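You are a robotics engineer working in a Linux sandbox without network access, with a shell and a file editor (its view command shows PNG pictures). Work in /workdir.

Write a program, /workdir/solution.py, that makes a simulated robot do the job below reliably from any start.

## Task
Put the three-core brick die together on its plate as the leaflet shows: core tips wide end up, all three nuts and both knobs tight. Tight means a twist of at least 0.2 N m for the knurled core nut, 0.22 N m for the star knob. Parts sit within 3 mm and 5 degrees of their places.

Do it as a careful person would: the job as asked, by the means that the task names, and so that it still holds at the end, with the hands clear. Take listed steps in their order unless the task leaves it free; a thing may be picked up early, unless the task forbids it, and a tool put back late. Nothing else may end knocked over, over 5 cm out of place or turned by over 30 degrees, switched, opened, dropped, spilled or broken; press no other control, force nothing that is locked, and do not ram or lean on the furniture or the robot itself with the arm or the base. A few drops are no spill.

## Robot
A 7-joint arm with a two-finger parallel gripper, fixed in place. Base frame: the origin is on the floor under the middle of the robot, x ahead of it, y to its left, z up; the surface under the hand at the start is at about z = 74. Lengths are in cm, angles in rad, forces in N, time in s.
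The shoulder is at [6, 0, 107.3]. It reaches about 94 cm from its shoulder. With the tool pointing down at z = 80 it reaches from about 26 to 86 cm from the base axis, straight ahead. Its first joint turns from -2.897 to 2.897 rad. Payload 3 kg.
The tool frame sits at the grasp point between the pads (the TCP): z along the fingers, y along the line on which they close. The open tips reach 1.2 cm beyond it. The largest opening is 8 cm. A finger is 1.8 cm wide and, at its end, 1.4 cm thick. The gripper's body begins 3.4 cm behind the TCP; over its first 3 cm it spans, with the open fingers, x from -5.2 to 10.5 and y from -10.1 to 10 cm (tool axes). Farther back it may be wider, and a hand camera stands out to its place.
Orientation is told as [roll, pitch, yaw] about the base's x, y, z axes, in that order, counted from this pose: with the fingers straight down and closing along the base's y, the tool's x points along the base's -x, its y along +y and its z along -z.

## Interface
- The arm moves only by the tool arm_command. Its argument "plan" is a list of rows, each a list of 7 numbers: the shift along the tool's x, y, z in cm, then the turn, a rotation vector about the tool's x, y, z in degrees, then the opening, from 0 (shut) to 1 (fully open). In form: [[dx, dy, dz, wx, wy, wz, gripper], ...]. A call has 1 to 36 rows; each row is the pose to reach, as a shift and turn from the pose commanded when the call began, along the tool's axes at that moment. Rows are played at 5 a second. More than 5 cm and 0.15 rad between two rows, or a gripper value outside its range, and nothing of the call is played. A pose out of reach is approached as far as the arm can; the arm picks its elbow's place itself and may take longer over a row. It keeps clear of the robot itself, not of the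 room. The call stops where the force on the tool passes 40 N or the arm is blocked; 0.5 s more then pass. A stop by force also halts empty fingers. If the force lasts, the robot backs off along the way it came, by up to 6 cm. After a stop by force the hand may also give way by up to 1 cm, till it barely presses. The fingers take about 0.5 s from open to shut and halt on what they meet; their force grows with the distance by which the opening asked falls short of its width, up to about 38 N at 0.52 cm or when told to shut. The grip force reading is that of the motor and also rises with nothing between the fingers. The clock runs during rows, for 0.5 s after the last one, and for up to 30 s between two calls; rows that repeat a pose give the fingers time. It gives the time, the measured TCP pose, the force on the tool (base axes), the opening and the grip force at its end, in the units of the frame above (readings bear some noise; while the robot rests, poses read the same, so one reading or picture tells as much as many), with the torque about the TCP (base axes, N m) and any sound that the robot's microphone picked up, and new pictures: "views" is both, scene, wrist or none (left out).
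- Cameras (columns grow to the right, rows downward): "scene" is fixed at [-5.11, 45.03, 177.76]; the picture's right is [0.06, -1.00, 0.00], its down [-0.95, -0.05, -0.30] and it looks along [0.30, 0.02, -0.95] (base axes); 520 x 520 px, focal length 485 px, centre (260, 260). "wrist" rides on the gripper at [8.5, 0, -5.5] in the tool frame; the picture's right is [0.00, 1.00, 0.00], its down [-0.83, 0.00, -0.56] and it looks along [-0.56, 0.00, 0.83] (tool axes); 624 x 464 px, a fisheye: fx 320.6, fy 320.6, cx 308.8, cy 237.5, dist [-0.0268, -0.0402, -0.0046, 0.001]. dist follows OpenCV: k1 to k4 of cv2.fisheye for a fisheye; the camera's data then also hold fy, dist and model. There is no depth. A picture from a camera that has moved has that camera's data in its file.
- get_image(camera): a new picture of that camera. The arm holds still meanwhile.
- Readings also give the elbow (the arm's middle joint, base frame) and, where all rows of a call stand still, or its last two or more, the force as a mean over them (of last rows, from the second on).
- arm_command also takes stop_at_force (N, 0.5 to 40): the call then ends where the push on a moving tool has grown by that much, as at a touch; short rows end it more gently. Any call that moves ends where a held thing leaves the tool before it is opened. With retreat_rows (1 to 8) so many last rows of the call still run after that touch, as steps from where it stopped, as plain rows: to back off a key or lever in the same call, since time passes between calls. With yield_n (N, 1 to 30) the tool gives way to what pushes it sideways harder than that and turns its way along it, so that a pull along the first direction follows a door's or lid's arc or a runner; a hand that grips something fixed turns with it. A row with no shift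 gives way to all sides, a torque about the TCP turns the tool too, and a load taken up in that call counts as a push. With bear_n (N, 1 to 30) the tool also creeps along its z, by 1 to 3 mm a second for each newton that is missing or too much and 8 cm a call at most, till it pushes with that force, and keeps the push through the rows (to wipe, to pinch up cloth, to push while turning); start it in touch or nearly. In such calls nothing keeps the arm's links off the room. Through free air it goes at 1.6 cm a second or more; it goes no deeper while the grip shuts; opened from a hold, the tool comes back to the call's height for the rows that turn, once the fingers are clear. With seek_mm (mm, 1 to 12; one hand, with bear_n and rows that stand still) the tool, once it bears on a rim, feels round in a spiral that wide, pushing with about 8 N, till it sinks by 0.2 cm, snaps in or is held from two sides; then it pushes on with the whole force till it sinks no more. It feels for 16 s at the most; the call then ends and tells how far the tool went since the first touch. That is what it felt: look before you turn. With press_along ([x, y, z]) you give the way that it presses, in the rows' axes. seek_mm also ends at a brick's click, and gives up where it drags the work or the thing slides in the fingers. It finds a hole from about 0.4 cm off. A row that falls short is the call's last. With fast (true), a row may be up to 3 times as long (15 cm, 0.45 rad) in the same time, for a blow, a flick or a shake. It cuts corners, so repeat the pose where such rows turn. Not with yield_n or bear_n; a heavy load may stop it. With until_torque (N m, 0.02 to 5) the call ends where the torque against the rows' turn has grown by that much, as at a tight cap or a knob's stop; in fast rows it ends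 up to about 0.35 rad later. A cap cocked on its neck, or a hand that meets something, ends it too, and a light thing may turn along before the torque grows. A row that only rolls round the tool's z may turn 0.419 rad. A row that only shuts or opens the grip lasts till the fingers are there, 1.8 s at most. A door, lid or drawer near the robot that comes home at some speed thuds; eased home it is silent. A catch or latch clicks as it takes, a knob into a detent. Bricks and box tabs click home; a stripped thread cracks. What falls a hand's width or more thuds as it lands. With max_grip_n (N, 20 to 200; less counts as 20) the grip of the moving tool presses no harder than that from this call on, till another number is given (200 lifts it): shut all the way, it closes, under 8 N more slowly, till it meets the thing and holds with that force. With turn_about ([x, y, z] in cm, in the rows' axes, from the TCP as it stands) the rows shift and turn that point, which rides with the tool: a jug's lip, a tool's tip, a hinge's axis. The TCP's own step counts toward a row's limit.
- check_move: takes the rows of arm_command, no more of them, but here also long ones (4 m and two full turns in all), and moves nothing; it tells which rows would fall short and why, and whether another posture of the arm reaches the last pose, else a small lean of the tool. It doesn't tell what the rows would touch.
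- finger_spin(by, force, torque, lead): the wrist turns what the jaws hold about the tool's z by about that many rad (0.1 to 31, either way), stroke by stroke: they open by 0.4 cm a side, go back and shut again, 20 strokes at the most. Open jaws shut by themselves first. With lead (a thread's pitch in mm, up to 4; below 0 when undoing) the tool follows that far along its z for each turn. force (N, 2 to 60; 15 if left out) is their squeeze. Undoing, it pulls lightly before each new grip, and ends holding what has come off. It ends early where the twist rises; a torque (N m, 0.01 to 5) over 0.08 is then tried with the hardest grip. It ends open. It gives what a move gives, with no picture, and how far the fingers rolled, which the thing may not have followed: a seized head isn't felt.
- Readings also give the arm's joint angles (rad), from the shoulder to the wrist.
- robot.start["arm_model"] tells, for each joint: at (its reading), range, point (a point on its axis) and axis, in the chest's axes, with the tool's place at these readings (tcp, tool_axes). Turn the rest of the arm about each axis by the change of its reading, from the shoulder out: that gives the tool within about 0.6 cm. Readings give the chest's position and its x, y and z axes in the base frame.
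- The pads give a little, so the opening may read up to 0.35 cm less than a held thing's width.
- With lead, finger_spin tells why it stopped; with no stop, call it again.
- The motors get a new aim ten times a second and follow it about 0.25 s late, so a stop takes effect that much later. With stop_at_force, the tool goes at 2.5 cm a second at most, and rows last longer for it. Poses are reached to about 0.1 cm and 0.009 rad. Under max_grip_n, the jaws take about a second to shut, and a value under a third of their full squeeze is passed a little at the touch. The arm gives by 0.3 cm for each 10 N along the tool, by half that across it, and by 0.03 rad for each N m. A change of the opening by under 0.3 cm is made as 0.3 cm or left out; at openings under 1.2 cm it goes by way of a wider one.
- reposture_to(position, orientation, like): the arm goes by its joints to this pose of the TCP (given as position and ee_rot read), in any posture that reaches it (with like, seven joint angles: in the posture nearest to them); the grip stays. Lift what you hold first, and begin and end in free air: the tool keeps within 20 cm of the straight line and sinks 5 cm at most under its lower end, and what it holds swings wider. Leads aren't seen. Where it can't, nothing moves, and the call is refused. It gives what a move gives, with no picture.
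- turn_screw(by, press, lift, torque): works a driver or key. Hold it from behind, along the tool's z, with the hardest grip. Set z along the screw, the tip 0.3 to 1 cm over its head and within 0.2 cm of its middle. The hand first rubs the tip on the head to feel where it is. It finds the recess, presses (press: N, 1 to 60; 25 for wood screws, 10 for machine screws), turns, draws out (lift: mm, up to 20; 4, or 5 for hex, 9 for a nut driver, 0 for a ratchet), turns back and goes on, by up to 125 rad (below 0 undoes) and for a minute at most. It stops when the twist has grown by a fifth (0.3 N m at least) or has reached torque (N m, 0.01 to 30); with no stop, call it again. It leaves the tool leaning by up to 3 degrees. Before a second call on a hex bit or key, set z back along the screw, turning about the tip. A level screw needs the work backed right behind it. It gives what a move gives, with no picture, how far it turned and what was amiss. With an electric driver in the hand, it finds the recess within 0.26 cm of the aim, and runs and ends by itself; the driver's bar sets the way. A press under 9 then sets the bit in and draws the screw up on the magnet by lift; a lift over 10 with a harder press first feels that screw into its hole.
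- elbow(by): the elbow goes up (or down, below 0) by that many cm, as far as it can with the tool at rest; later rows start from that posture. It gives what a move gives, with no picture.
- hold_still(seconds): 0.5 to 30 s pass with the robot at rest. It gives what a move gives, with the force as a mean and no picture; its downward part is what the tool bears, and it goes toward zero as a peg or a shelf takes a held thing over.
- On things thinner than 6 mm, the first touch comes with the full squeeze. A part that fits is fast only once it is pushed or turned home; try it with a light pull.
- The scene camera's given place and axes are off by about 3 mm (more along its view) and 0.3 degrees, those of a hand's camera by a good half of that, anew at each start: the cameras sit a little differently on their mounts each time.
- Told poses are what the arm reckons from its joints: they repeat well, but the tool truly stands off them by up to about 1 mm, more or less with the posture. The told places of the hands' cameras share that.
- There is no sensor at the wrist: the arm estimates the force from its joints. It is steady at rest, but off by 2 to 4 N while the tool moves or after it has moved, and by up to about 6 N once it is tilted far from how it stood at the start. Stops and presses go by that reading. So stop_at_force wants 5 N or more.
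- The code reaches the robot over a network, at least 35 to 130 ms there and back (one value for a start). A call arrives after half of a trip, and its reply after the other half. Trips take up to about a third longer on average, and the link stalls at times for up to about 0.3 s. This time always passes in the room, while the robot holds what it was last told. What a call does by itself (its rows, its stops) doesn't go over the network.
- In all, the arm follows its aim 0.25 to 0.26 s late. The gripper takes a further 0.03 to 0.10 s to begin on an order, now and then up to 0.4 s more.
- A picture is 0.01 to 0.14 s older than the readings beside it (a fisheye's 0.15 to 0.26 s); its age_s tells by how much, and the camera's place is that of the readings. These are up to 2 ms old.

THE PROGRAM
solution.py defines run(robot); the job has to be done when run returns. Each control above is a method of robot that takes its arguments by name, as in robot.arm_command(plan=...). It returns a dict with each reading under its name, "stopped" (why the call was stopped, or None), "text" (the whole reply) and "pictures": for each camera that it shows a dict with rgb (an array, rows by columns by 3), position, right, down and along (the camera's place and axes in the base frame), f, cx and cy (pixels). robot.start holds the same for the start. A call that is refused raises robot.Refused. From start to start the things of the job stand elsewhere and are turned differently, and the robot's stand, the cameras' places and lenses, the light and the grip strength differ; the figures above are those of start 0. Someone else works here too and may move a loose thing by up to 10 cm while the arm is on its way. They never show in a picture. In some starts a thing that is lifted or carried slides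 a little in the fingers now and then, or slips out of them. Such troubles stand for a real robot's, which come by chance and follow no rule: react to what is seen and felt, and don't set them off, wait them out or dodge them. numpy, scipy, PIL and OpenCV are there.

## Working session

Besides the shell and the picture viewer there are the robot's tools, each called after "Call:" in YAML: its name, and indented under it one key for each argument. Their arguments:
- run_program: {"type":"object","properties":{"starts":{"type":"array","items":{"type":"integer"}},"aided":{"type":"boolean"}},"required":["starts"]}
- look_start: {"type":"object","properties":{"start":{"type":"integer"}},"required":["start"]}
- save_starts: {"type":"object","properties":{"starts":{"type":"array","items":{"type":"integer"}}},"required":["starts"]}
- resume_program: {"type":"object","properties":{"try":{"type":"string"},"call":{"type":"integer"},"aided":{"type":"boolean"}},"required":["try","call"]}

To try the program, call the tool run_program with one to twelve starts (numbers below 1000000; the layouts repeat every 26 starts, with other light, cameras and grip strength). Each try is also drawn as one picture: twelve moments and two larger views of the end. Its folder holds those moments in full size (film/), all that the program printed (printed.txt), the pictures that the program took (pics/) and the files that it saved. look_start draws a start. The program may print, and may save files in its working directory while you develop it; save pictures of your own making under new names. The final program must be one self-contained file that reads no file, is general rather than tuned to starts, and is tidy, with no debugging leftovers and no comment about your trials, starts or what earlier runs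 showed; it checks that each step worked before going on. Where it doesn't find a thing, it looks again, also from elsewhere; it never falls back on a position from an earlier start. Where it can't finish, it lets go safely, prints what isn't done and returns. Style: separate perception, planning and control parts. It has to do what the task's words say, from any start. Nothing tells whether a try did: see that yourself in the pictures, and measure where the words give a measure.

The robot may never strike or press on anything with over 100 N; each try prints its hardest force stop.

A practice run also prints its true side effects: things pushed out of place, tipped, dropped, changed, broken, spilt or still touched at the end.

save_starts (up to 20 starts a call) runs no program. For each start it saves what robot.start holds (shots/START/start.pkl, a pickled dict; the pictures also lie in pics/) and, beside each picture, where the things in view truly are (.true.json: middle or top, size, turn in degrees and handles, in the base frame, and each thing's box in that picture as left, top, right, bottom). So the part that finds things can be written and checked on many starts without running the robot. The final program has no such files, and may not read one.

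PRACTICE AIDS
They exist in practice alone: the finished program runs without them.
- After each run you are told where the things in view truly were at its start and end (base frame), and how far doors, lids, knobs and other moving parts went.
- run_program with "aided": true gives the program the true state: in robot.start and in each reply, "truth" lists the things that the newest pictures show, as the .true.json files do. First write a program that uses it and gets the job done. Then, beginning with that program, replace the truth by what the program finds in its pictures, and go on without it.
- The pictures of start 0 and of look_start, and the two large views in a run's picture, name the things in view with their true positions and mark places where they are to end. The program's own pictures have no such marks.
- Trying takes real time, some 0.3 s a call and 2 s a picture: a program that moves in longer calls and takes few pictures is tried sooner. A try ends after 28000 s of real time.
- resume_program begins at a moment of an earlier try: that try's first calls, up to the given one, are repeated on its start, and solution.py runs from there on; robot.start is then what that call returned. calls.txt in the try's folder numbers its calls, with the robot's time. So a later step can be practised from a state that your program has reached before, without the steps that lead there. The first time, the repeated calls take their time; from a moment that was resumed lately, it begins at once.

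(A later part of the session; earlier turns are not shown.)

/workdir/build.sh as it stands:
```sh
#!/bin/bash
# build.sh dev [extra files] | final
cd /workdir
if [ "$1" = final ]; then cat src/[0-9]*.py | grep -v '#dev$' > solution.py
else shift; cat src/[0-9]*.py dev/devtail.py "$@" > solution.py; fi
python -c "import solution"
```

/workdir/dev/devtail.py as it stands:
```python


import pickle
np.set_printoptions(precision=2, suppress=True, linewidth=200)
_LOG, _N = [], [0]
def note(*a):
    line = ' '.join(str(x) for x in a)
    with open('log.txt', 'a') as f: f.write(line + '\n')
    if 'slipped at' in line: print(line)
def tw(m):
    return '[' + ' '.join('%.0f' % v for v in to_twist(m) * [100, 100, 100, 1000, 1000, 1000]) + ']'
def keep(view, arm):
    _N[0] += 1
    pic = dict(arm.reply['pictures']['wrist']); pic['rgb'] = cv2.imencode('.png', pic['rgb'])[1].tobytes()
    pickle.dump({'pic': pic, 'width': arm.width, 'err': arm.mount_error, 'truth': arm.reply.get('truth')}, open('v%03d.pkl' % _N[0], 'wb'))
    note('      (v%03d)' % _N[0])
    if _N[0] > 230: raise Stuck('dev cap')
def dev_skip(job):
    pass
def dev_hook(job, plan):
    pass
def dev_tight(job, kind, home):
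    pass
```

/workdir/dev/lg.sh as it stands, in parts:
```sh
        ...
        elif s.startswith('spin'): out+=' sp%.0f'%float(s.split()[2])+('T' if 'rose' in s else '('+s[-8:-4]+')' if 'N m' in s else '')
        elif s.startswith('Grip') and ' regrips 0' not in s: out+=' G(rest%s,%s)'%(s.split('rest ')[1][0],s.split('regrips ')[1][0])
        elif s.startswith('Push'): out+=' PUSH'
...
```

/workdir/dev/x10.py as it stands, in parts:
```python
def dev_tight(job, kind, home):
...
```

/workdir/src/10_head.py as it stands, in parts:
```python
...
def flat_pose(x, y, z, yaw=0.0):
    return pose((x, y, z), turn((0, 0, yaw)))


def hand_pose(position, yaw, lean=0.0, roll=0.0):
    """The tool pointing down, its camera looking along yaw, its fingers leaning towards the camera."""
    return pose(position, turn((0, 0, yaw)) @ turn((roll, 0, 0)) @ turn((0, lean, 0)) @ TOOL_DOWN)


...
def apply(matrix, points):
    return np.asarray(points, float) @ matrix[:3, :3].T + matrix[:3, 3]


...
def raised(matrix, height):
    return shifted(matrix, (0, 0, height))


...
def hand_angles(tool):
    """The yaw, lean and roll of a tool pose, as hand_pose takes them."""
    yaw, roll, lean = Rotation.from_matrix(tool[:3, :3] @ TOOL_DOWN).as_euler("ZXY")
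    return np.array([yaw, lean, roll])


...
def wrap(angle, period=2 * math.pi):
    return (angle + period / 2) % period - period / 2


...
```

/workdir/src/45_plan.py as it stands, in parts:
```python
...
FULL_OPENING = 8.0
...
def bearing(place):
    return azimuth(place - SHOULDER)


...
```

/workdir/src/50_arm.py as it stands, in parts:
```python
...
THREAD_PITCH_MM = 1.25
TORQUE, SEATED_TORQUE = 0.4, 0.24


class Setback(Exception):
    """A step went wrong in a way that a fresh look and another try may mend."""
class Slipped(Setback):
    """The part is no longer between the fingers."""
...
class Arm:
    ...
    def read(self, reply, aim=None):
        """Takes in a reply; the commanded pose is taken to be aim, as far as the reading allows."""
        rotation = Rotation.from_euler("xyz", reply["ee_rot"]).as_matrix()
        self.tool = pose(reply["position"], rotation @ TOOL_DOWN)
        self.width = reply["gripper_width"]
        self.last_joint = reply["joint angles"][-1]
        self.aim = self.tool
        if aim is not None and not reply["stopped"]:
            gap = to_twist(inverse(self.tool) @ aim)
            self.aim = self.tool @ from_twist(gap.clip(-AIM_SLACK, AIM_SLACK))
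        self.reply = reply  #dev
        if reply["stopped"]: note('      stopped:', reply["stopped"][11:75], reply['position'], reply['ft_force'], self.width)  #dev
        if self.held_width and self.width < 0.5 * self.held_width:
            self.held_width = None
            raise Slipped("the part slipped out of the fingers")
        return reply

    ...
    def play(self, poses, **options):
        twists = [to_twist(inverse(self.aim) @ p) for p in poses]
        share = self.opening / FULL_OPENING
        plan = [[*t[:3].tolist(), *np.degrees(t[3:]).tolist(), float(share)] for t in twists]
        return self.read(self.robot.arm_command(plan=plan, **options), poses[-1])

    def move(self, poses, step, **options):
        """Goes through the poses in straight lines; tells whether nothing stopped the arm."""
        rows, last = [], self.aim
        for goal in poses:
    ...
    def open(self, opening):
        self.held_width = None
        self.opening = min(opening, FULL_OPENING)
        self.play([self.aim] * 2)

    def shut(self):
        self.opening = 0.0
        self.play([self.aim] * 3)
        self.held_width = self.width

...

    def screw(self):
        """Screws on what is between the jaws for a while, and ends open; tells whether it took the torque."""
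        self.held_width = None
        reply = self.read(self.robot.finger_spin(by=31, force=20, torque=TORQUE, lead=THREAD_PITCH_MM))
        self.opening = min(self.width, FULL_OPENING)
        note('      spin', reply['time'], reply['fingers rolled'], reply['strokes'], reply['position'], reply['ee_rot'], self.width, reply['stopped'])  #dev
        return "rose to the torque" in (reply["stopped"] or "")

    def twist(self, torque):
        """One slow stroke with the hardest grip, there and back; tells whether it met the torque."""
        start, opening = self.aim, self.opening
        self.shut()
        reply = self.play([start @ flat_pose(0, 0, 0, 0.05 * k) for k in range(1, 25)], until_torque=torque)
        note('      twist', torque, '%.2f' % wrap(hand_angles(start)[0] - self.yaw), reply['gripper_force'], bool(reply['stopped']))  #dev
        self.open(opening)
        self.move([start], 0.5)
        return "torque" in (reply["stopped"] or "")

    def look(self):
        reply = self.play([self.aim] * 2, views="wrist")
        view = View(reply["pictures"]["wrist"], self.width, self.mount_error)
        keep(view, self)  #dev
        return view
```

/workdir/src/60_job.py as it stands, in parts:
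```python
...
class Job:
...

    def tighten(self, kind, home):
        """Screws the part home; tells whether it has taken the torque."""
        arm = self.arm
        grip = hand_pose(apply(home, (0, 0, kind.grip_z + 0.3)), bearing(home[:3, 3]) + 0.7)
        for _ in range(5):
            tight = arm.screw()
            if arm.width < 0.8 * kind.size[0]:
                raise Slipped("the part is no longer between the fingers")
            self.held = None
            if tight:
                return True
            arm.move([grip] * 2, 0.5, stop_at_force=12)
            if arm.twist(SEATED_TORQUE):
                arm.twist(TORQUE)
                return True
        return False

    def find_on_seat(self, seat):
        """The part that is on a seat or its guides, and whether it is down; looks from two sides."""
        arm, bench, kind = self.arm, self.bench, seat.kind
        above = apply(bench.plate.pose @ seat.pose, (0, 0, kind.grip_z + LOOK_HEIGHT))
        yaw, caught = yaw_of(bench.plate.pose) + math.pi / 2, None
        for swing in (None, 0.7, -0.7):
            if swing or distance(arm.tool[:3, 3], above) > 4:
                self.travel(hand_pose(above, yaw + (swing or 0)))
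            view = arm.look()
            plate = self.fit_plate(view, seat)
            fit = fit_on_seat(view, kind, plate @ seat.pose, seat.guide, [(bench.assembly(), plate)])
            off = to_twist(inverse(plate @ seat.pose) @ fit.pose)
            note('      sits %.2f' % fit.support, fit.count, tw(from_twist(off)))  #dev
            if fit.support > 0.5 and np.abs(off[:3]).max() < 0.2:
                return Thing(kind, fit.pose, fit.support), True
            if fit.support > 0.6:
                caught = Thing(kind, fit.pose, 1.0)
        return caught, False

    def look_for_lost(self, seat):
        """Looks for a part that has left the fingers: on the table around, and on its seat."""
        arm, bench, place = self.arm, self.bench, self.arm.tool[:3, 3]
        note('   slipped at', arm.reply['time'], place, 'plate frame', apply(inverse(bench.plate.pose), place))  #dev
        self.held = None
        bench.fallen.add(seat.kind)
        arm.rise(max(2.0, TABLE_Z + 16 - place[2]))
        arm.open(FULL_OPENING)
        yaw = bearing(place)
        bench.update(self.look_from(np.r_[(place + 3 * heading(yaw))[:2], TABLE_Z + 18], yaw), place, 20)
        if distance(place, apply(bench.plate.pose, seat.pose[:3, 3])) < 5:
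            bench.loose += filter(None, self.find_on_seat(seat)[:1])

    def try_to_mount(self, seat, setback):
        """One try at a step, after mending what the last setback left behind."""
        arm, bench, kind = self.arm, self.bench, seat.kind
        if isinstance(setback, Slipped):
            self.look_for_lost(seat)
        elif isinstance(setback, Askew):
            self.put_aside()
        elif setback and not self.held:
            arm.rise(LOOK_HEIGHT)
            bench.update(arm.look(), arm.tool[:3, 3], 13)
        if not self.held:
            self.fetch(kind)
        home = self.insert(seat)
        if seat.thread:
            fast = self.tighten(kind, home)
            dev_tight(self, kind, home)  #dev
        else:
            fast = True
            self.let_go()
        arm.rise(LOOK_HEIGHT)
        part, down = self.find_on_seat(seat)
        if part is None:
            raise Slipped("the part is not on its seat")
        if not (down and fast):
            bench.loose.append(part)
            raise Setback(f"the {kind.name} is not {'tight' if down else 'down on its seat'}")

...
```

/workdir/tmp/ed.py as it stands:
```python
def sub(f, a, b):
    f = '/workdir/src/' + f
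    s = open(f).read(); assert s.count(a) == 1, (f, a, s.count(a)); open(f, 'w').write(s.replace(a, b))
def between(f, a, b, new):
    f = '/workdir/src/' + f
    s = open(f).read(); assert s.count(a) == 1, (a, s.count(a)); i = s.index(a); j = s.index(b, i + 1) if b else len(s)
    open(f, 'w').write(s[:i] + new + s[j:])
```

```bash
cd /workdir; for d in runs/01[2-7]_*; do [ -f $d/log.txt ] && echo "$d lifts $(grep -c '      width' $d/log.txt) slid $(grep -c 'SLID 0.[0-4]' $d/log.txt) moved $(grep -c 'seen None' $d/log.txt) $(grep -A0 'slipped at' $d/log.txt | sed 's/slipped at//; s/plate frame//' | tr -s ' ' | tr '\n' ';' | cut -c1-200)"; done
python - <<'E'
exec(open('/workdir/tmp/ed.py').read())
sub('50_arm.py', "TORQUE, SEATED_TORQUE = 0.4, 0.24\n", "SEATED_TORQUE, FULL_TORQUE = 0.3, 0.45\n")
between('50_arm.py', "    def screw(self):", "    def look(self):", '''    def screw(self):
        """Screws on what is between the jaws for a while, and ends open; tells whether it has met its stop."""
        self.held_width = None
        reply = self.read(self.robot.finger_spin(by=31, force=40, torque=SEATED_TORQUE, lead=THREAD_PITCH_MM))
        self.opening = min(self.width, FULL_OPENING)
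        note('      spin', reply['time'], reply['fingers rolled'], reply['strokes'], reply['position'], reply['ee_rot'], self.width, reply['stopped'])  #dev
        return "rose to the torque" in (reply["stopped"] or "")

    def twist(self, torque):
        """One slow stroke with the hardest grip, and back with open jaws; tells whether it met the torque."""
        opening = self.opening
        self.shut()
        start = self.aim
        reply = self.play([start @ flat_pose(0, 0, 0, 0.05 * k) for k in range(1, 25)], until_torque=torque)
        note('      twist', torque, '%.2f' % wrap(hand_angles(start)[0] - self.yaw), reply['gripper_force'], bool(reply['stopped']))  #dev
        self.open(opening)
        self.move([start], 0.5)
        return "torque" in (reply["stopped"] or "")

''')
sub('50_arm.py', '''        return self.read(self.robot.arm_command(plan=plan, **options), poses[-1])
''', '''        try:
            return self.read(self.robot.arm_command(plan=plan, **options), poses[-1])
        except self.robot.Refused as refusal:
            raise Setback(f"a move was refused ({refusal})") from refusal
''')
sub('50_arm.py', '''reply["stopped"]: note(''', '''reply["stopped"] and 'torque' not in reply["stopped"]: note(''')
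between('60_job.py', "    def tighten(self", "    def find_on_seat(", '''    def tighten(self, kind, home):
        """Screws the part home; tells whether it has twice been felt to take a torque."""
        arm = self.arm
        for _ in range(5):
            stopped = arm.screw()
            if arm.width < 0.8 * kind.size[0]:
                raise Slipped("the part is no longer between the fingers")
            self.held = None
            grip = hand_pose(apply(home, (0, 0, kind.grip_z + 0.3)), bearing(home[:3, 3]))
            arm.move([grip] * 2, 0.5, stop_at_force=12)
            if (stopped or arm.twist(SEATED_TORQUE)) and (arm.twist(FULL_TORQUE) or arm.twist(SEATED_TORQUE)):
                return True
        return False

''')
sub('60_job.py', "            dev_tight(self, kind, home)  #dev\n", "")
E
python - <<'E'
s=open('/workdir/dev/lg.sh').read()
s=s.replace("        elif s.startswith('Grip') and","        elif s.startswith('twist'): out+=' tw%s@%s%s'%(s.split()[1][1:],s.split()[2],s.split()[-1][0])\n        elif s.startswith('Grip') and")
open('/workdir/dev/lg.sh','w').write(s)
E
```

```text
runs/012_start1 lifts 18 slid 0 moved 3  core sleeve 158.0 [65.41 11.05 79.66] [48.37 -4.63 5.66];
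runs/012_start2 lifts 22 slid 0 moved 0 
runs/012_start4 lifts 19 slid 0 moved 0  core nut 564.9 [58.39 24.52 79. ] [28.87 0.03 5. ];
runs/012_start5 lifts 22 slid 0 moved 0 
runs/013_start0 lifts 12 slid 0 moved 0  107.0 [59.01 27.54 78.48] [32.25 -2.56 4.47];--; 173.8 [52.76 26.49 78.51] [28.57 -7.72 4.5 ];--; 243.5 [40.84 27.33 78.45] [ 19.54 -15.55 4.44];--; 384.6 [14.75 65.2 79.45] [-25.68 -7.19 5.44];--; 4
runs/013_start3 lifts 1 slid 0 moved 1 
runs/013_start6 lifts 13 slid 0 moved 0  161.2 [41.31 18.8 78.49] [ 20.96 -16.1 4.51];--; 229.1 [53.04 17.71 78.51] [29.99 -8.53 4.53];--; 295.2 [59.49 8.81 78.49] [ 40.85 -10.2 4.51];--; 382.8 [18.17 62.7 79.61] [-26.52 -1.69 5.62];--; 478
runs/013_start7 lifts 13 slid 0 moved 0  115.0 [59.52 50.98 78.48] [11.04 14.43 4.5 ];--; 183.6 [54.83 23.64 78.53] [27.03 -8.24 4.54];--; 281.2 [48.72 19. 78.52] [ 25.98 -15.84 4.53];--; 364.2 [16.31 73.73 79.46] [-35.62 0.03 5.49];--; 458
runs/014_start10 lifts 16 slid 1 moved 1  97.1 [56.26 18.06 88.23] [ 27.02 -11.05 14.24];--; 190.5 [66.87 15.95 88.26] [35.99 -5.01 14.27];--; 284.8 [16.08 45.87 92.11] [-21.03 -19.97 18.12];--; 384.7 [49.92 20.26 88.29] [ 20.99 -14. 14.3 ];
runs/014_start12 lifts 10 slid 0 moved 36  141.2 [ 30.18 -47.09 87.09] [26.93 0.97 13.09];--; 1046.2 [ 28.06 -40.83 87.14] [24.01 -4.96 13.14];--; 1198.3 [ 21.63 -51.44 89.69] [36.06 -2. 15.69];--; 1590.9 [ 15.31 -45. 87.69] [ 35.97 -11.02 13
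runs/014_start13 lifts 12 slid 0 moved 32  88.5 [52.79 31.49 87.29] [30.03 0.94 13.29];--; 2671.7 [42.22 29.45 87.59] [24.01 -7.99 13.59];--; 2795.0 [44.26 14.63 87.76] [ 35.95 -17.01 13.76];--; 2883.7 [14.69 40.11 89.36] [ -2.97 -19.96 15.36
runs/014_start14 lifts 14 slid 2 moved 0  79.0 [50.62 -6.98 87.75] [27. -8.07 13.76];--; 440.4 [41.67 19.98 86.99] [ 0.02 -16.96 13. ];--; 527.9 [ 50.7 -15.99 89.15] [36.01 -8. 15.16];--; 649.3 [41.6 19.98 87.05] [ 0.02 -17.03 13.06];--; 886
runs/015_start27 lifts 35 slid 6 moved 5  107.8 [30.58 23.16 79.37] [ 15.27 -20.65 5.37];
runs/015_start28 lifts 18 slid 1 moved 0 
runs/015_start30 lifts 21 slid 4 moved 0 
runs/015_start42 lifts 14 slid 2 moved 0 
runs/016_start28 lifts 0 slid 0 moved 0 
runs/017_start27 lifts 12 slid 1 moved 0  72.6 [25.27 42.65 84.98] [ -2.29 -10.64 10.98];--; 376.8 [46.54 32.93 78.97] [19.61 -2.44 4.97];--; 400.4 [53.42 25.37 78.89] [29.82 -2.91 4.89];
runs/017_start34 lifts 8 slid 0 moved 0 
runs/017_start35 lifts 8 slid 0 moved 1 
runs/017_start42 lifts 23 slid 1 moved 0 
```

```bash
cd /workdir; ./build.sh dev
```

```text
(no output)
```

Call:
run_program:
  starts: [27,1,4,35]
  aided: true

```text
start 27: the program ran to its end; ended at 1571 s after 384 calls; force stops 0; side effects: none; picture: runs/018_start27/film.png
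truly, at the start (base frame, cm): core bridge middle [22.6, 41.0, 77.1], turned -48.0 degrees; core sleeve middle [30.8, 18.6, 74.9], turned 113.0 degrees; core tip middle [42.1, 24.6, 75.1], turned -76.0 degrees; core sleeve middle [56.3, 28.0, 74.9], turned -169.0 degrees; core tip middle [52.7, 36.9, 75.1], turned 98.0 degrees; core sleeve middle [66.1, 10.1, 74.9], turned -30.0 degrees; core tip middle [61.7, 36.1, 75.1], turned 114.0 degrees; short liner middle [8.9, 78.8, 75.5], turned 20.0 degrees; short liner middle [2.7, 47.1, 75.5], turned -59.0 degrees; short liner middle [37.6, 65.8, 75.5], turned -19.0 degrees; short liner middle [23.0, 72.6, 75.5], turned 103.0 degrees; long liner middle [5.5, 58.7, 75.5], turned -37.0 degrees; clamp bar middle [17.8, 30.0, 74.5], turned -52.0 degrees; long liner middle [12.0, 64.9, 75.5], turned -82.0 degrees; clamp bar middle [23.8, 32.7, 74.5], turned -46.0 degrees; knurled core nut middle [60.7, 16.8, 74.6], turned 116.0 degrees
truly, at the end (base frame, cm): core bridge middle [34.4, 48.5, 78.0], turned -45.0 degrees; core sleeve middle [29.3, 53.6, 77.0], turned 99.0 degrees; core tip middle [29.3, 53.6, 79.0], turned -93.0 degrees; core sleeve middle [34.4, 48.4, 77.0], turned -154.0 degrees; core tip middle [39.5, 43.4, 79.0], turned 120.0 degrees; core sleeve middle [39.5, 43.4, 77.0], turned -56.0 degrees; core tip middle [34.4, 48.4, 79.0], turned 113.0 degrees; short liner middle [34.3, 38.9, 77.7], turned -45.0 degrees; short liner middle [34.6, 58.1, 77.7], turned -45.0 degrees; short liner middle [24.8, 48.4, 77.7], turned -45.0 degrees; short liner middle [44.0, 48.6, 77.7], turned 135.0 degrees; long liner middle [44.0, 38.9, 77.7], turned -135.0 degrees; clamp bar middle [39.3, 53.4, 79.7], turned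 -45.0 degrees; long liner middle [24.9, 58.2, 77.7], turned -135.0 degrees; clamp bar middle [29.5, 43.7, 79.7], turned -45.0 degrees; knurled core nut middle [34.4, 48.5, 80.8], turned 90.0 degrees
Trying again at the core nut: the core nut is not between the fingers.
The die is assembled, with its nuts and knobs tight.

start 1: the program ran to its end; ended at 1650 s after 422 calls; force stops 0; side effects: none; picture: runs/018_start1/film.png
truly, at the start (base frame, cm): core bridge middle [22.6, 41.0, 77.1], turned -48.0 degrees; core sleeve middle [30.8, 18.6, 74.9], turned 113.0 degrees; core tip middle [42.1, 24.6, 75.1], turned -76.0 degrees; core sleeve middle [56.3, 28.0, 74.9], turned -169.0 degrees; core tip middle [52.7, 36.9, 75.1], turned 98.0 degrees; core sleeve middle [66.1, 10.1, 74.9], turned -30.0 degrees; core tip middle [61.7, 36.1, 75.1], turned 114.0 degrees; short liner middle [8.9, 78.8, 75.5], turned 20.0 degrees; short liner middle [2.7, 47.1, 75.5], turned -59.0 degrees; short liner middle [37.6, 65.8, 75.5], turned -19.0 degrees; short liner middle [23.0, 72.6, 75.5], turned 103.0 degrees; long liner middle [5.5, 58.7, 75.5], turned -37.0 degrees; clamp bar middle [17.8, 30.0, 74.5], turned -52.0 degrees; long liner middle [12.0, 64.9, 75.5], turned -82.0 degrees; clamp bar middle [23.8, 32.7, 74.5], turned -46.0 degrees; knurled core nut middle [60.7, 16.8, 74.6], turned 116.0 degrees
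truly, at the end (base frame, cm): core bridge middle [34.5, 48.5, 78.0], turned -45.0 degrees; core sleeve middle [29.4, 53.6, 77.0], turned 113.0 degrees; core tip middle [29.4, 53.7, 79.0], turned -87.0 degrees; core sleeve middle [34.4, 48.5, 77.0], turned -151.0 degrees; core tip middle [39.6, 43.4, 79.0], turned 159.0 degrees; core sleeve middle [39.6, 43.4, 77.0], turned -32.0 degrees; core tip middle [34.4, 48.6, 79.0], turned 118.0 degrees; short liner middle [34.3, 38.9, 77.7], turned -45.0 degrees; short liner middle [44.1, 48.7, 77.7], turned -45.0 degrees; short liner middle [24.9, 48.4, 77.7], turned -45.0 degrees; short liner middle [34.7, 58.2, 77.7], turned 135.0 degrees; long liner middle [44.1, 38.9, 77.7], turned -135.0 degrees; clamp bar middle [39.3, 53.4, 79.7], turned -45.0 degrees; long liner middle [24.9, 58.2, 77.7], turned -135.0 degrees; clamp bar middle [29.6, 43.7, 79.7], turned -45.0 degrees; knurled core nut middle [34.5, 48.5, 80.8], turned 110.0 degrees
Trying again at the core sleeve: the part slipped out of the fingers.
   slipped at 138.3 [56.32 27.89 79.59] plate frame [30.03  0.86  5.59]
Trying again at the core nut: the part slipped out of the fingers.
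   slipped at 542.9 [60.78 16.77 79.01] plate frame [41.05 -3.85  5.01]
Trying again at the core nut: the part slipped out of the fingers.
   slipped at 756.2 [47.04 55.18 78.95] plate frame [ 4.17 13.59  4.95]
Trying again at the short liner: the part slipped out of the fingers.
   slipped at 1085.8 [33.99 64.73 83.64] plate frame [-11.81  11.12   9.64]
The die is assembled, with its nuts and knobs tight.

start 4: the program ran to its end; ended at 1613 s after 403 calls; force stops 0; side effects: none; picture: runs/018_start4/film.png
truly, at the start (base frame, cm): core bridge middle [29.1, 36.1, 77.1], turned -48.0 degrees; core sleeve middle [65.3, 34.3, 74.9], turned 8.0 degrees; core tip middle [51.9, 13.9, 75.1], turned -134.0 degrees; core sleeve middle [47.4, 52.3, 74.9], turned -90.0 degrees; core tip middle [57.9, 30.9, 75.1], turned 128.0 degrees; core sleeve middle [79.5, 26.4, 74.9], turned -150.0 degrees; core tip middle [65.7, 28.2, 75.1], turned -41.0 degrees; short liner middle [20.9, 68.8, 75.5], turned 143.0 degrees; short liner middle [17.3, 62.2, 75.5], turned -19.0 degrees; short liner middle [26.5, 70.2, 75.5], turned 137.0 degrees; short liner middle [29.6, 78.6, 75.5], turned -79.0 degrees; long liner middle [-2.0, 60.5, 75.5], turned 133.0 degrees; clamp bar middle [20.8, 29.7, 74.5], turned 131.0 degrees; long liner middle [9.3, 57.3, 75.5], turned -53.0 degrees; clamp bar middle [24.0, 33.8, 74.5], turned -46.0 degrees; knurled core nut middle [41.5, 13.5, 74.6], turned -112.0 degrees
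truly, at the end (base frame, cm): core bridge middle [38.0, 45.0, 78.0], turned -45.0 degrees; core sleeve middle [33.0, 50.1, 77.0], turned 6.0 degrees; core tip middle [43.1, 39.9, 79.0], turned -57.0 degrees; core sleeve middle [43.1, 39.9, 77.0], turned -103.0 degrees; core tip middle [33.0, 50.1, 79.0], turned 120.0 degrees; core sleeve middle [38.0, 44.9, 77.0], turned -135.0 degrees; core tip middle [38.1, 45.0, 79.0], turned -44.0 degrees; short liner middle [38.1, 54.6, 77.7], turned 135.0 degrees; short liner middle [47.6, 45.2, 77.7], turned -45.0 degrees; short liner middle [37.9, 35.5, 77.7], turned 135.0 degrees; short liner middle [28.4, 44.9, 77.7], turned -45.0 degrees; long liner middle [47.6, 35.4, 77.7], turned 45.0 degrees; clamp bar middle [42.9, 49.9, 79.7], turned 135.0 degrees; long liner middle [28.4, 54.7, 77.7], turned -135.0 degrees; clamp bar middle [33.1, 40.2, 79.7], turned -45.0 degrees; knurled core nut middle [32.9, 50.1, 80.8], turned -103.0 degrees
Trying again at the core tip: the part slipped out of the fingers.
   slipped at 207.3 [44.59 28.05 82.33] plate frame [16.65 -7.29  8.33]
The die is assembled, with its nuts and knobs tight.

start 35: the program ran to its end; ended at 1847 s after 442 calls; force stops 0; side effects: none; picture: runs/018_start35/film.png
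truly, at the start (base frame, cm): core bridge middle [39.7, -25.2, 77.1], turned -137.0 degrees; core sleeve middle [51.7, -49.6, 74.9], turned 177.0 degrees; core tip middle [23.2, -52.6, 75.1], turned 159.0 degrees; core sleeve middle [13.8, -36.2, 74.9], turned 19.0 degrees; core tip middle [32.3, -48.3, 75.1], turned 25.0 degrees; core sleeve middle [27.4, -73.2, 74.9], turned -95.0 degrees; core tip middle [38.7, -73.2, 75.1], turned -49.0 degrees; short liner middle [81.6, -26.9, 75.5], turned 18.0 degrees; short liner middle [70.9, -7.7, 75.5], turned 65.0 degrees; short liner middle [69.5, -18.8, 75.5], turned -138.0 degrees; short liner middle [75.4, -21.8, 75.5], turned -133.0 degrees; long liner middle [49.9, -5.2, 75.5], turned -124.0 degrees; clamp bar middle [25.1, -22.4, 74.5], turned 46.0 degrees; long liner middle [58.7, -4.3, 75.5], turned -140.0 degrees; clamp bar middle [33.6, -23.0, 74.5], turned -136.0 degrees; knurled core nut middle [11.1, -52.1, 74.6], turned 111.0 degrees
truly, at the end (base frame, cm): core bridge middle [48.5, -34.4, 78.0], turned -135.0 degrees; core sleeve middle [48.5, -34.4, 77.0], turned 151.0 degrees; core tip middle [53.7, -29.4, 79.0], turned 123.0 degrees; core sleeve middle [53.7, -29.4, 77.0], turned 29.0 degrees; core tip middle [48.5, -34.4, 79.0], turned 40.0 degrees; core sleeve middle [43.4, -39.5, 77.0], turned -126.0 degrees; core tip middle [43.4, -39.5, 79.0], turned -128.0 degrees; short liner middle [48.4, -24.9, 77.7], turned 45.0 degrees; short liner middle [58.1, -34.6, 77.7], turned 45.0 degrees; short liner middle [48.7, -44.1, 77.7], turned -136.0 degrees; short liner middle [39.0, -34.3, 77.7], turned -135.0 degrees; long liner middle [58.2, -24.8, 77.7], turned 135.0 degrees; clamp bar middle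 [53.4, -39.3, 79.7], turned 45.0 degrees; long liner middle [39.0, -44.0, 77.7], turned 135.0 degrees; clamp bar middle [43.6, -29.6, 79.7], turned -135.0 degrees; knurled core nut middle [48.5, -34.4, 80.8], turned 90.0 degrees
Trying again at the core sleeve: the core sleeve is not between the fingers.
The die is assembled, with its nuts and knobs tight.
```

```bash
cd /workdir; dev/lg.sh 018_start27 018_start1 018_start4 018_start35 | grep -v "^[a-zA-Z ]* t[0-9]*: d[-0-9.]* s[0-9.]*$"
```

```text
== 018_start27
 S S S
bridge t54: SLID(0.22>0.73 [2 -1 59 -2 3 2]) d0.05 s0.75
tip t258: d1.48 f-0.07 s0.72
nut t304: d0.02 sp18 tw.3@1.20F sp18 tw.3@1.20F sp0T tw.45@1.20F tw.3@0.04T s0.72
nut t522: !the core nut is not between the fingers d0.02 sp18 tw.3@1.20F sp18 tw.3@0.43T tw.45@0.82T s0.87
nut t728: d0.04 sp18 tw.3@1.20F sp18 tw.3@0.24T tw.45@0.40T s0.95
longL t1085: SLID(0.30>0.77 [-0 -2 39 -0 -1 0]) d0.01 s0.94
star knob t1172: d-0.02 sp18 tw.3@1.20F sp18 tw.3@0.95T tw.45@0.77T s0.93
star knob t1368: d0.03 sp18 tw.3@1.20F sp18 tw.3@0.65T tw.45@0.39T s0.99
== 018_start1
 S S S
sleeve t123: !the part slipped out of the fingers SLIP d0.05 s0.77
sleeve t182: d3.28 f0.06 s0.87
tip t230: d1.54 f0.10 s0.68
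tip t301: d1.49 f0.10 s0.73
nut t337: d0.04 sp18 tw.3@1.20F sp18 tw.3@0.18T tw.45@1.08T s0.80
nut t527: !the part slipped out of the fingers SLIP d0.02 sp18 tw.3@1.21F sp18 tw.3@0.79T tw.45@0.47T s0.85
nut t742: !the part slipped out of the fingers SLIP d0.00 sp18 tw.3@0.17T tw.45@1.20F tw.3@1.20F sp17T tw.45@0.49T s0.89
shortL t1031: SLID(0.58>0.74 [2 -1 -8 1 -1 -0]) d-0.02 s1.00
shortL t1071: !the part slipped out of the fingers SLIP d-0.02 s0.94
longL t1128: SLID(0.63>0.77 [-3 -1 1 1 12 0]) d-0.03 s0.85
star knob t1253: d0.02 sp18 tw.3@1.20F sp18 tw.3@0.74T tw.45@0.25T s0.96
star knob t1448: d0.01 sp18 tw.3@1.20F sp18 tw.3@0.67T tw.45@0.33T s1.00
== 018_start4
 S S S
tip t188: !the part slipped out of the fingers SLIP d1.46 f0.02 s0.74
tip t296: G(rest0,1) d0.06 s0.72
nut t325: d-0.04 sp18 tw.3@1.20F sp18 tw.3@1.20F sp1T tw.45@0.05T s0.73
nut t529: d-0.04 sp18 tw.3@1.20F sp18 tw.3@0.34T tw.45@0.25T s0.93
nut t717: SLID(0.12>0.74 [-3 -2 39 1 -1 -0]) d-0.03 sp18 tw.3@1.20F sp18 tw.3@0.93T tw.45@0.98T s0.89
shortL t1017: G(rest0,1) ASIDE0 SLID(0.58>0.86 [-6 -2 -4 -4 -6 1]) ASIDE0 d0.03 s0.99
longL t1073: SLID(0.63>0.74 [-0 -2 3 -0 13 1]) d-0.07 s0.88
longL t1114: SLID(0.65>0.77 [6 -3 8 3 -15 -3]) d-0.04 s0.85
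clamp bar t1177: PUSH d-0.03 s0.99
star knob t1221: d-0.02 sp18 tw.3@1.20F sp18 tw.3@0.81T tw.45@0.28T s0.95
star knob t1416: d-0.04 sp18 tw.3@1.20F sp18 tw.3@0.53T tw.45@0.20T s0.97
== 018_start35
 S S S S
sleeve t96: !the core sleeve is not between the fingers d0.09 s0.85
sleeve t147: d3.29 f0.01 s0.83
tip t221: d1.50 f0.02 s0.72
tip t264: d1.49 f0.04 s0.74
tip t303: G(rest0,1) ASIDE0 ASIDE0 d1.46 f-0.11 s0.73
nut t369: d0.10 sp18 tw.3@1.20F sp18 tw.3@0.97T tw.45@1.20F tw.3@1.20F sp15 tw.3@0.29T tw.45@1.20F tw.3@0.29T s0.70
nut t670: d0.04 sp18 tw.3@1.20F sp18 tw.3@1.19F sp13 tw.3@0.10T tw.45@1.19F tw.3@0.13T s0.90
nut t951: d0.05 sp18 tw.3@1.20F sp18 tw.3@0.61T tw.45@1.19F tw.3@0.66T s0.88
shortL t1265: G(rest0,1) ASIDE0 ASIDE0 SLID(0.69>0.81 [-6 0 -1 -2 -13 0]) d0.04 s0.93
longL t1328: SLID(0.57>0.77 [-2 0 1 1 13 1]) d-0.01 s0.94
star knob t1460: d0.06 sp18 tw.3@1.20F sp18 tw.3@0.70T tw.45@0.11T s0.97
star knob t1650: d0.05 sp18 tw.3@1.20F sp18 tw.3@0.48T tw.45@0.53T s0.99
```

View /workdir/runs/018_start1/film.png

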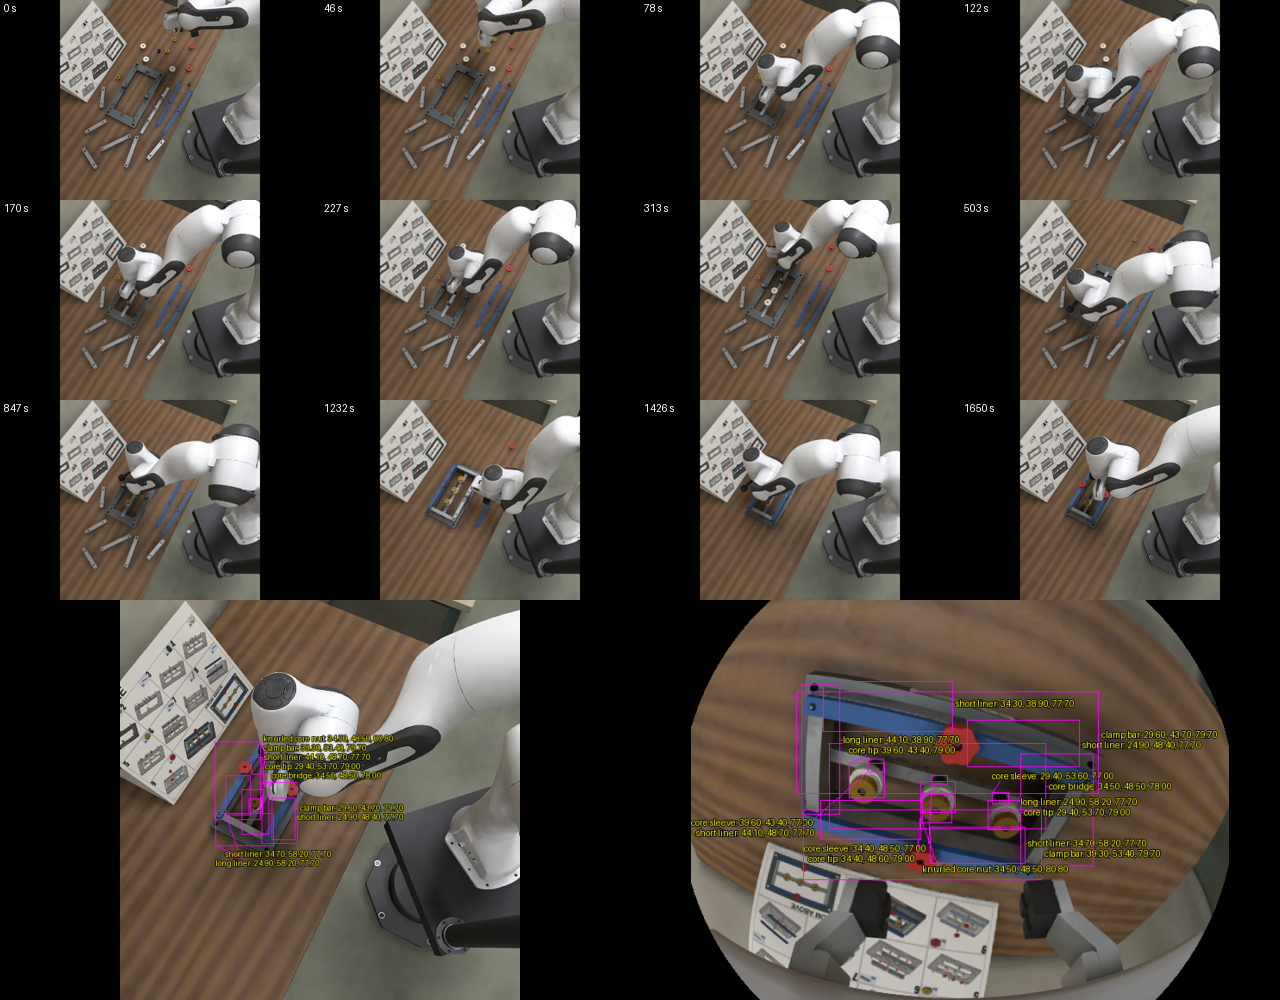

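```bash
cd /workdir; for d in 017_start27 018_start1 018_start4; do grep -B7 -A3 "slipped at" runs/$d/log.txt | grep "Grip\|stopped\|slipped at" | cut -c1-125; done; grep -n "core tip \[" runs/018_start4/log.txt; sed -n '/slipped at/,/core nut \[/p' runs/018_start4/log.txt | grep -v "in hand\|plate 0\|width" | cut -c1-120; cat src/20_shapes.py | sed -n '/^PLATE_HEIGHT/,$p' | head -120
```

```text
      stopped: row 10: the held thing left the tool; the commanded pose is now  [25.27, 42.65, 84.98] [-1.4, -0.1, 0.3] 0.0
   slipped at 72.6 [25.27 42.65 84.98] plate frame [ -2.29 -10.64  10.98]
   Grip [24.12 41.99 74.6 ] rest 0 r 46 turn -0.43 [0. 0.] open 3.0 regrips 0 cost 0.2
      stopped: row 23: the held thing left the tool; the commanded pose is now  [46.54, 32.93, 78.97] [0.2, 0.9, -0.8] 0.0
   slipped at 376.8 [46.54 32.93 78.97] plate frame [19.61 -2.44  4.97]
   Grip [60.71 16.74 74.65] rest 0 r 57 turn 0.26 [0. 0.] open 4.85 regrips 0 cost 0.1
      stopped: row 23: the held thing left the tool; the commanded pose is now  [53.42, 25.37, 78.89] [-2.3, 1.6, -1.1] 0.0
   slipped at 400.4 [53.42 25.37 78.89] plate frame [29.82 -2.91  4.89]
   Grip [54.65 23.94 74.65] rest 0 r 54 turn 0.00 [0. 0.] open 4.85 regrips 0 cost 0.0
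      stopped: row 5: the held thing left the tool; the commanded pose is now t [56.32, 27.89, 79.59] [0.4, -0.5, 0.2] 0.0
   slipped at 138.3 [56.32 27.89 79.59] plate frame [30.03  0.86  5.59]
   Grip [55.7  28.82 74.9 ] rest 0 r 57 turn 0.00 [0. 0.] open 4.0 regrips 0 cost 0.0
      stopped: row 6: the held thing left the tool; the commanded pose is now t [60.78, 16.77, 79.01] [0.7, -1.2, -1.5] 0.0
   slipped at 542.9 [60.78 16.77 79.01] plate frame [41.05 -3.85  5.01]
   Grip [60.49 16.94 74.65] rest 0 r 57 turn -0.00 [0. 0.] open 4.85 regrips 0 cost 0.0
      stopped: row 5: the held thing left the tool; the commanded pose is now t [47.04, 55.18, 78.95] [2.8, -0.7, -1.1] 0.0
   slipped at 756.2 [47.04 55.18 78.95] plate frame [ 4.17 13.59  4.95]
   Grip [47.26 54.98 74.65] rest 0 r 69 turn -0.00 [0. 0.] open 4.85 regrips 0 cost 0.0
      stopped: row 10: the held thing left the tool; the commanded pose is now  [33.99, 64.73, 83.64] [1.9, -2.0, -0.2] 0.0
   slipped at 1085.8 [33.99 64.73 83.64] plate frame [-11.81  11.12   9.64]
   Grip [35.65 65.57 75.49] rest 0 r 72 turn 1.50 [0. 0.] open 4.0 regrips 0 cost 1.8
      stopped: row 28: the held thing left the tool; the commanded pose is now  [44.59, 28.05, 82.33] [-0.2, -1.0, 0.4] 0.0
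   slipped at 207.3 [44.59 28.05 82.33] plate frame [16.65 -7.29  8.33]
   Grip [58.04 30.78 75.1 ] rest 0 r 60 turn 0.26 [0. 0.] open 5.6 regrips 0 cost 0.1
71:core tip [-7.2  0. ] t 188.7
98:core tip [0. 0.] t 261.1
112:core tip [7.2 0. ] t 296.6
   slipped at 207.3 [44.59 28.05 82.33] plate frame [16.65 -7.29  8.33]
      (v028)
   Grip [58.04 30.78 75.1 ] rest 0 r 60 turn 0.26 [0. 0.] open 5.6 regrips 0 cost 0.1
      (v029)
      seen (0.83, 0, array([-0.04,  0.06,  0.01]))
      (v030)
      at part 0.80 0.85 [-1 -2 1 0 -0 0]
      (v031)
      stopped: row 11: the force on the tool changed by as much as was asked; t [33.0, 50.16, 81.23] [0.1, -2.0, -0.9] 3
      down 1.46 [0.5, -2.0, -1.6] [0.03 0.06 1.46]
      stopped: row 3: it sank and bears again, or is held from two sides; the c [33.12, 50.45, 79.82] [0.1, -2.0, 0.7] 3
      felt 0.02 [0.1, -2.0, 0.7] [0.15 0.33 0.02]
      (v032)
      sits 0.74 85 [-8 1 12 0 -0 0]
core tip [0. 0.] t 261.1
   Grip [65.82 28.12 75.11] rest 0 r 66 turn 0.26 [0. 0.] open 5.6 regrips 0 cost 0.1
      (v033)
      seen (0.84, 0, array([-0.04,  0.01,  0.  ]))
      (v034)
      at part 0.81 0.87 [-2 0 2 0 0 0]
      (v035)
      down 0.06 [-1.0, -1.0, 3.2] [0.02 0.03 0.06]
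      (v036)
      sits 0.76 81 [-4 -0 11 0 -0 0]
core tip [7.2 0. ] t 296.6
   Grip [46.39 26.5  75.12] rest 0 r 48 turn -1.57 [0. 0.] open 5.6 regrips 1 cost 12.1
      (v037)
      seen (0.72, 0, array([-0.29,  0.  , -0.01]))
      (v038)
      at part 0.83 0.89 [-1 3 4 -0 -0 -0]
      (v039)
      down 0.06 [-0.7, -1.8, 3.0] [0.01 0.05 0.06]
      (v040)
      sits 0.72 81 [-2 -4 10 0 -0 0]
core nut [-7.2  0. ] t 325.7
PLATE_HEIGHT = 2.2
NOTCH_DEPTH = 1.3
WALL_X, WALL_Y = 13.6, 6.9
CORE_PITCH = 7.2
ROD_TOP = 6.2
DOWEL_HEIGHT = 1.4
CORNER_PIN_HEIGHT = 3.9
LINER_X, DOWEL_SPAN = 6.675, 4.0
STUD_HEIGHT = 5.0
POST_HEIGHT = 2.9
LEAFLET_SIDE, LEAFLET_SLOPE = 29.7, math.radians(62)


class Shape:
    """A rigid thing: sharp edges to look for, and convex solids that hide what lies behind."""

    def __init__(self):
        self.points = np.zeros((0, 3))
        self.tangents = np.zeros((0, 3))
        self.cones = []
        self.knees = []
        self.solids = []
        self.hulls = []

    def add_edge(self, points, tangents):
        self.points = np.vstack([self.points, points])
        self.tangents = np.vstack([self.tangents, unit(np.broadcast_to(tangents, points.shape))])

    def add_line(self, start, end):
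        start, end = np.array(start, float), np.array(end, float)
        length = np.linalg.norm(end - start)
        count = int(np.clip(length / 0.25, 5, 12 + length * 1.5))
        share = np.linspace(0.15, length - 0.15, count)[:, None] / length
        self.add_edge(start + share * (end - start), end - start)

    def add_outline(self, corners, z):
        for start, end in zip(corners, corners[1:] + corners[:1]):
            self.add_line((*start, z), (*end, z))

    def add_ring(self, x, y, z, radius, lobes=0, depth=0.0):
        count = int(12 + 16 * radius)
        angle = np.arange(count) * 2 * math.pi / count

        def rim(a):
            r = radius + depth * np.cos(lobes * a)
            return np.c_[x + r * np.cos(a), y + r * np.sin(a), np.full(count, z)]

        self.add_edge(rim(angle), rim(angle + 0.01) - rim(angle - 0.01))

    def add_block(self, low, high, edges=True):
        (x0, y0, z0), (x1, y1, z1) = low, high
        self.solids.append(np.c_[np.vstack([np.eye(3), -np.eye(3)]), [x1, y1, z1, -x0, -y0, -z0]])
        self.hulls.append(np.array(list(product(*zip(low, high))), float))
        if edges:
            corners = [(x0, y0), (x1, y0), (x1, y1), (x0, y1)]
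            self.add_outline(corners, z1)
            self.add_outline(corners, z0)
            for corner in corners:
                self.add_line((*corner, z0), (*corner, z1))

    def add_cone(self, x, y, z0, z1, r0, r1=None, outline=True):
        r1 = r0 if r1 is None else r1
        angle = np.arange(12) * math.pi / 6
        slope = (r1 - r0) / (z1 - z0)
        normals = np.c_[np.cos(angle), np.sin(angle), np.full(12, -slope)]
        sides = np.c_[normals, normals @ (x, y, z0) + 0.96 * r0] / math.hypot(1, slope)
        self.solids.append(np.vstack([sides, (0, 0, 1, z1), (0, 0, -1, -z0)]))
        self.hulls.append(np.vstack([normals * (r, r, 0) + (x, y, z) for z, r in ((z0, r0), (z1, r1))]))
        if outline:
            self.cones.append((x, y, z0, z1, r0, r1))

    def add_pin(self, x, y, z0, z1, radius, tip_radius):
        self.add_cone(x, y, z0, z1 - 0.15, radius)
        if tip_radius > 0.2:
            self.add_ring(x, y, z1, tip_radius)

    def add_knee(self, below, knee, above):
        """A blunt edge of a turned profile, which shows only where it is part of the outline."""
        out = np.array([heading(angle) for angle in np.arange(36) * math.pi / 18])
        normals = [(z1 - z0) * out + (0, 0, r0 - r1) for (z0, r0), (z1, r1) in ((below, knee), (knee, above))]
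        self.knees.append((knee[1] * out + (0, 0, knee[0]), np.cross((0, 0, 1), out), *normals))

    def add_shape(self, other, place):
        """Joins another shape to this one, at a pose that is turned about z only."""
        back, rotation = inverse(place), place[:3, :3]
        self.add_edge(apply(place, other.points), other.tangents @ rotation.T)
        self.cones += [(*apply(place, (x, y, z0)), z1 + place[2, 3], r0, r1)
                       for x, y, z0, z1, r0, r1 in other.cones]
        self.solids += [np.c_[planes[:, :3] @ back[:3, :3], planes[:, 3] - planes[:, :3] @ back[:3, 3]]
                        for planes in other.solids]
        self.hulls += [apply(place, hull) for hull in other.hulls]

    def edges_from(self, eye):
        """The sharp edges, and the outlines of the round faces as seen from eye."""
        points, tangents = [self.points], [self.tangents]
        for x, y, z0, z1, r0, r1 in self.cones:
            radius_at_eye = r0 + (r1 - r0) * (eye[2] - z0) / (z1 - z0)
            ratio = radius_at_eye / (math.hypot(eye[0] - x, eye[1] - y) + 1e-9)
            if abs(ratio) > 0.95:
                continue
            share = np.linspace(0.15, 0.85, int(3 + 1.5 * (z1 - z0)))[:, None]
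            for side in (-1, 1):
                out = heading(math.atan2(eye[1] - y, eye[0] - x) + side * math.acos(ratio))
                start, end = (x, y, z0) + r0 * out, (x, y, z1) + r1 * out
                points.append(start + share * (end - start))
                tangents.append(np.tile(unit(end - start), (len(share), 1)))
        for ring, around, below, above in self.knees:
            outline = ((eye - ring) * below).sum(axis=1) * ((eye - ring) * above).sum(axis=1) < 0
            points.append(ring[outline])
            tangents.append(around[outline])
        return np.vstack(points), np.vstack(tangents)

    def hides(self, eye, points, margin):
        """Which points lie behind this shape, grown by margin, as seen from eye."""
        hidden = np.zeros(len(points), bool)
        rays = points - eye
        for planes in self.solids:
            room = planes[:, 3] + margin - planes[:, :3] @ eye
            rate = rays @ planes[:, :3].T
            rate[np.abs(rate) < 1e-9] = 1e-9
```

```bash
cd /workdir; grep -l -i "slipped" runs/00[3-9]_*/printed.txt runs/00[3-9]_*/log.txt runs/01[01]_*/printed.txt 2>/dev/null; grep -h -i "slipped" runs/00[3-9]_*/printed.txt | sort | uniq -c | head; for d in runs/01[34]_*; do echo $d $(grep -c "left the tool" $d/log.txt) $(grep -c "slipped at" $d/log.txt) $(grep -c "X " $d/log.txt); done; sed -n '/^def plate_shape/,/^def bar_shape/p' src/20_shapes.py; cat dev/x8.py
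```

```text
runs/009_start19/printed.txt
runs/009_start8/printed.txt
runs/009_start19/log.txt
      1     raise Slipped("the part slipped out of the fingers")
      1    slipped at 229.2 [ 25.97 -51.43  79.5 ] plate frame [28.    1.03  5.51]
      1 <run_path>.Slipped: the part slipped out of the fingers
      1 core tip: the part slipped out of the fingers
runs/013_start0 0 5 5
runs/013_start3 0 0 0
runs/013_start6 0 6 6
runs/013_start7 0 6 6
runs/014_start10 0 7 7
runs/014_start12 0 6 6
runs/014_start13 0 5 5
runs/014_start14 0 6 6
def plate_shape():
    shape, top = Shape(), PLATE_HEIGHT
    floor = top - NOTCH_DEPTH
    outer = [(-17, -9), (17, -9), (17, 9), (-17, 9)]
    half = [(12.7, -6), (12.7, -0.87), (14.57, -0.87), (14.57, 0.87), (12.7, 0.87), (12.7, 6)]
    shape.add_outline(outer, top)
    shape.add_outline(half + [(-x, -y) for x, y in half], top)
    for s in (-1, 1):
        def block(x0, x1, y0, y1, z0, z1, edges=False):
            corners = np.array([(s * x0, s * y0, z0), (s * x1, s * y1, z1)])
            shape.add_block(corners.min(axis=0), corners.max(axis=0), edges)

        block(-17, 17, 6, 9, 0, top)
        block(12.7, 17, 0.87, 9, 0, top)
        block(12.7, 17, -9, -0.87, 0, top)
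        block(14.57, 17, -9, 9, 0, top)
        block(12.7, 17, -9, 9, 0, floor)
        block(-0.63, 0.63, 6.03, 7.77, top, top + POST_HEIGHT, edges=True)
        shape.add_pin(0, s * WALL_Y, top + POST_HEIGHT, top + STUD_HEIGHT, 0.4, 0.3)
        for t in (-1, 1):
            shape.add_ring(t * 15.7, s * 7.5, top, 0.5)
            shape.add_pin(t * WALL_X, s * WALL_Y, top, top + CORNER_PIN_HEIGHT, 0.29, 0.15)
            for x in (LINER_X - DOWEL_SPAN, LINER_X + DOWEL_SPAN):
                shape.add_pin(t * x, s * WALL_Y, top, top + DOWEL_HEIGHT, 0.29, 0.15)
    return shape


def bar_shape(length, width, height, holes=(), rods=()):

_DROPPED = set()
ORDER = (BRIDGE, SLEEVE, TIP, NUT, SHORT_LINER, LONG_LINER, KNOB)
def x_work(self):
    self.survey()
    for kind in ORDER:
        note(kind.name, '[', 't', self.arm.reply['time'])
        seat = [s for s in self.bench.open_seats if s.kind is kind][0]
        self.bench.failures = []; setback = None
        for _ in range(5):
            try:
                if isinstance(setback, Slipped): self.look_for_lost(seat)
                elif setback and not self.held:
                    self.arm.rise(LOOK_HEIGHT); self.bench.update(self.arm.look(), self.arm.tool[:3, 3], 13)
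                if not self.held: self.fetch(kind)
                if kind is BRIDGE:
                    self.insert(seat); self.let_go(); self.arm.rise(7); self.bench.fill(seat)
                else: self.put_aside()
                break
            except Setback as s:
                note('SETBACK', s); setback = s
            except Stuck as s:
                note('SETBACK STUCK', s); break
        if self.held: return
Job.work = x_work
_ph = plan_handling
def plan_handling(bench, things, hand_yaw):
    odd = [t for t in things if t.rest is not t.kind.upright and t.score > 0.45]
    return _ph(bench, odd or things, hand_yaw)
def dev_hook(job, plan):
    kind, arm = job.held, job.arm
    if kind in _DROPPED or plan.regrips: return
    _DROPPED.add(kind)
    flip = int(arm.reply['time'] * 10) % 2 and kind in (TIP, KNOB)
    relief = Relief(job.bench.models(), 4.0)
    body = np.vstack([hand_points(6), apply(job.in_hand, part_points(kind))])
    best = None
    for x, y, t in product(range(-42, 46, 3), range(-20, 16, 3), (0, 0.8, 1.5, -0.8)):
        p = apply(job.bench.plate.pose, (x, y, 0))
        if not 40 < distance(p, SHOULDER) < 70 or (abs(x) < 20 and abs(y) < 12): continue
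        lean, roll = (1.6, 0) if flip else (1.25, 0) if kind.round or kind is BRIDGE else (0, 0.75)
        goal = hand_pose(p, bearing(p) + t, lean, roll)
        goal = raised(goal, 0.4 - relief.clearance(apply(goal, body)))
        low = relief.clearance(apply(goal @ job.in_hand, part_points(kind)) * (1, 1, 0) + (0, 0, TABLE_Z))
        if spare_reach(goal) < 2 or not job.bench.on_open_table(Thing(kind, flat_pose(*p, bearing(p) + t))): continue
        c = goal[2, 3] - 3 * low + 0.02 * distance(p, arm.tool[:3, 3])
        if best is None or c < best[0]: best = c, goal
    job.travel(best[1]); note('   X drop')
    arm.open(arm.width + 2)
    job.travel(hand_pose(best[1][:3, 3] + (0, 0, 8), arm.yaw))
    raise Slipped('dropped for the test')
```

```bash
cd /workdir; cat > dev/x11.py <<'E'

def dev_skip(job):
    for seat in job.bench.open_seats:
        if seat.thread:
            seat.pose = raised(seat.pose, seat.thread); seat.guide -= seat.thread; seat.thread = 0
E
sed -i "s/if _N\[0\] > 230/if _N[0] > 190/" dev/devtail.py; ./build.sh dev dev/x11.py
```

```text
(no output)
```

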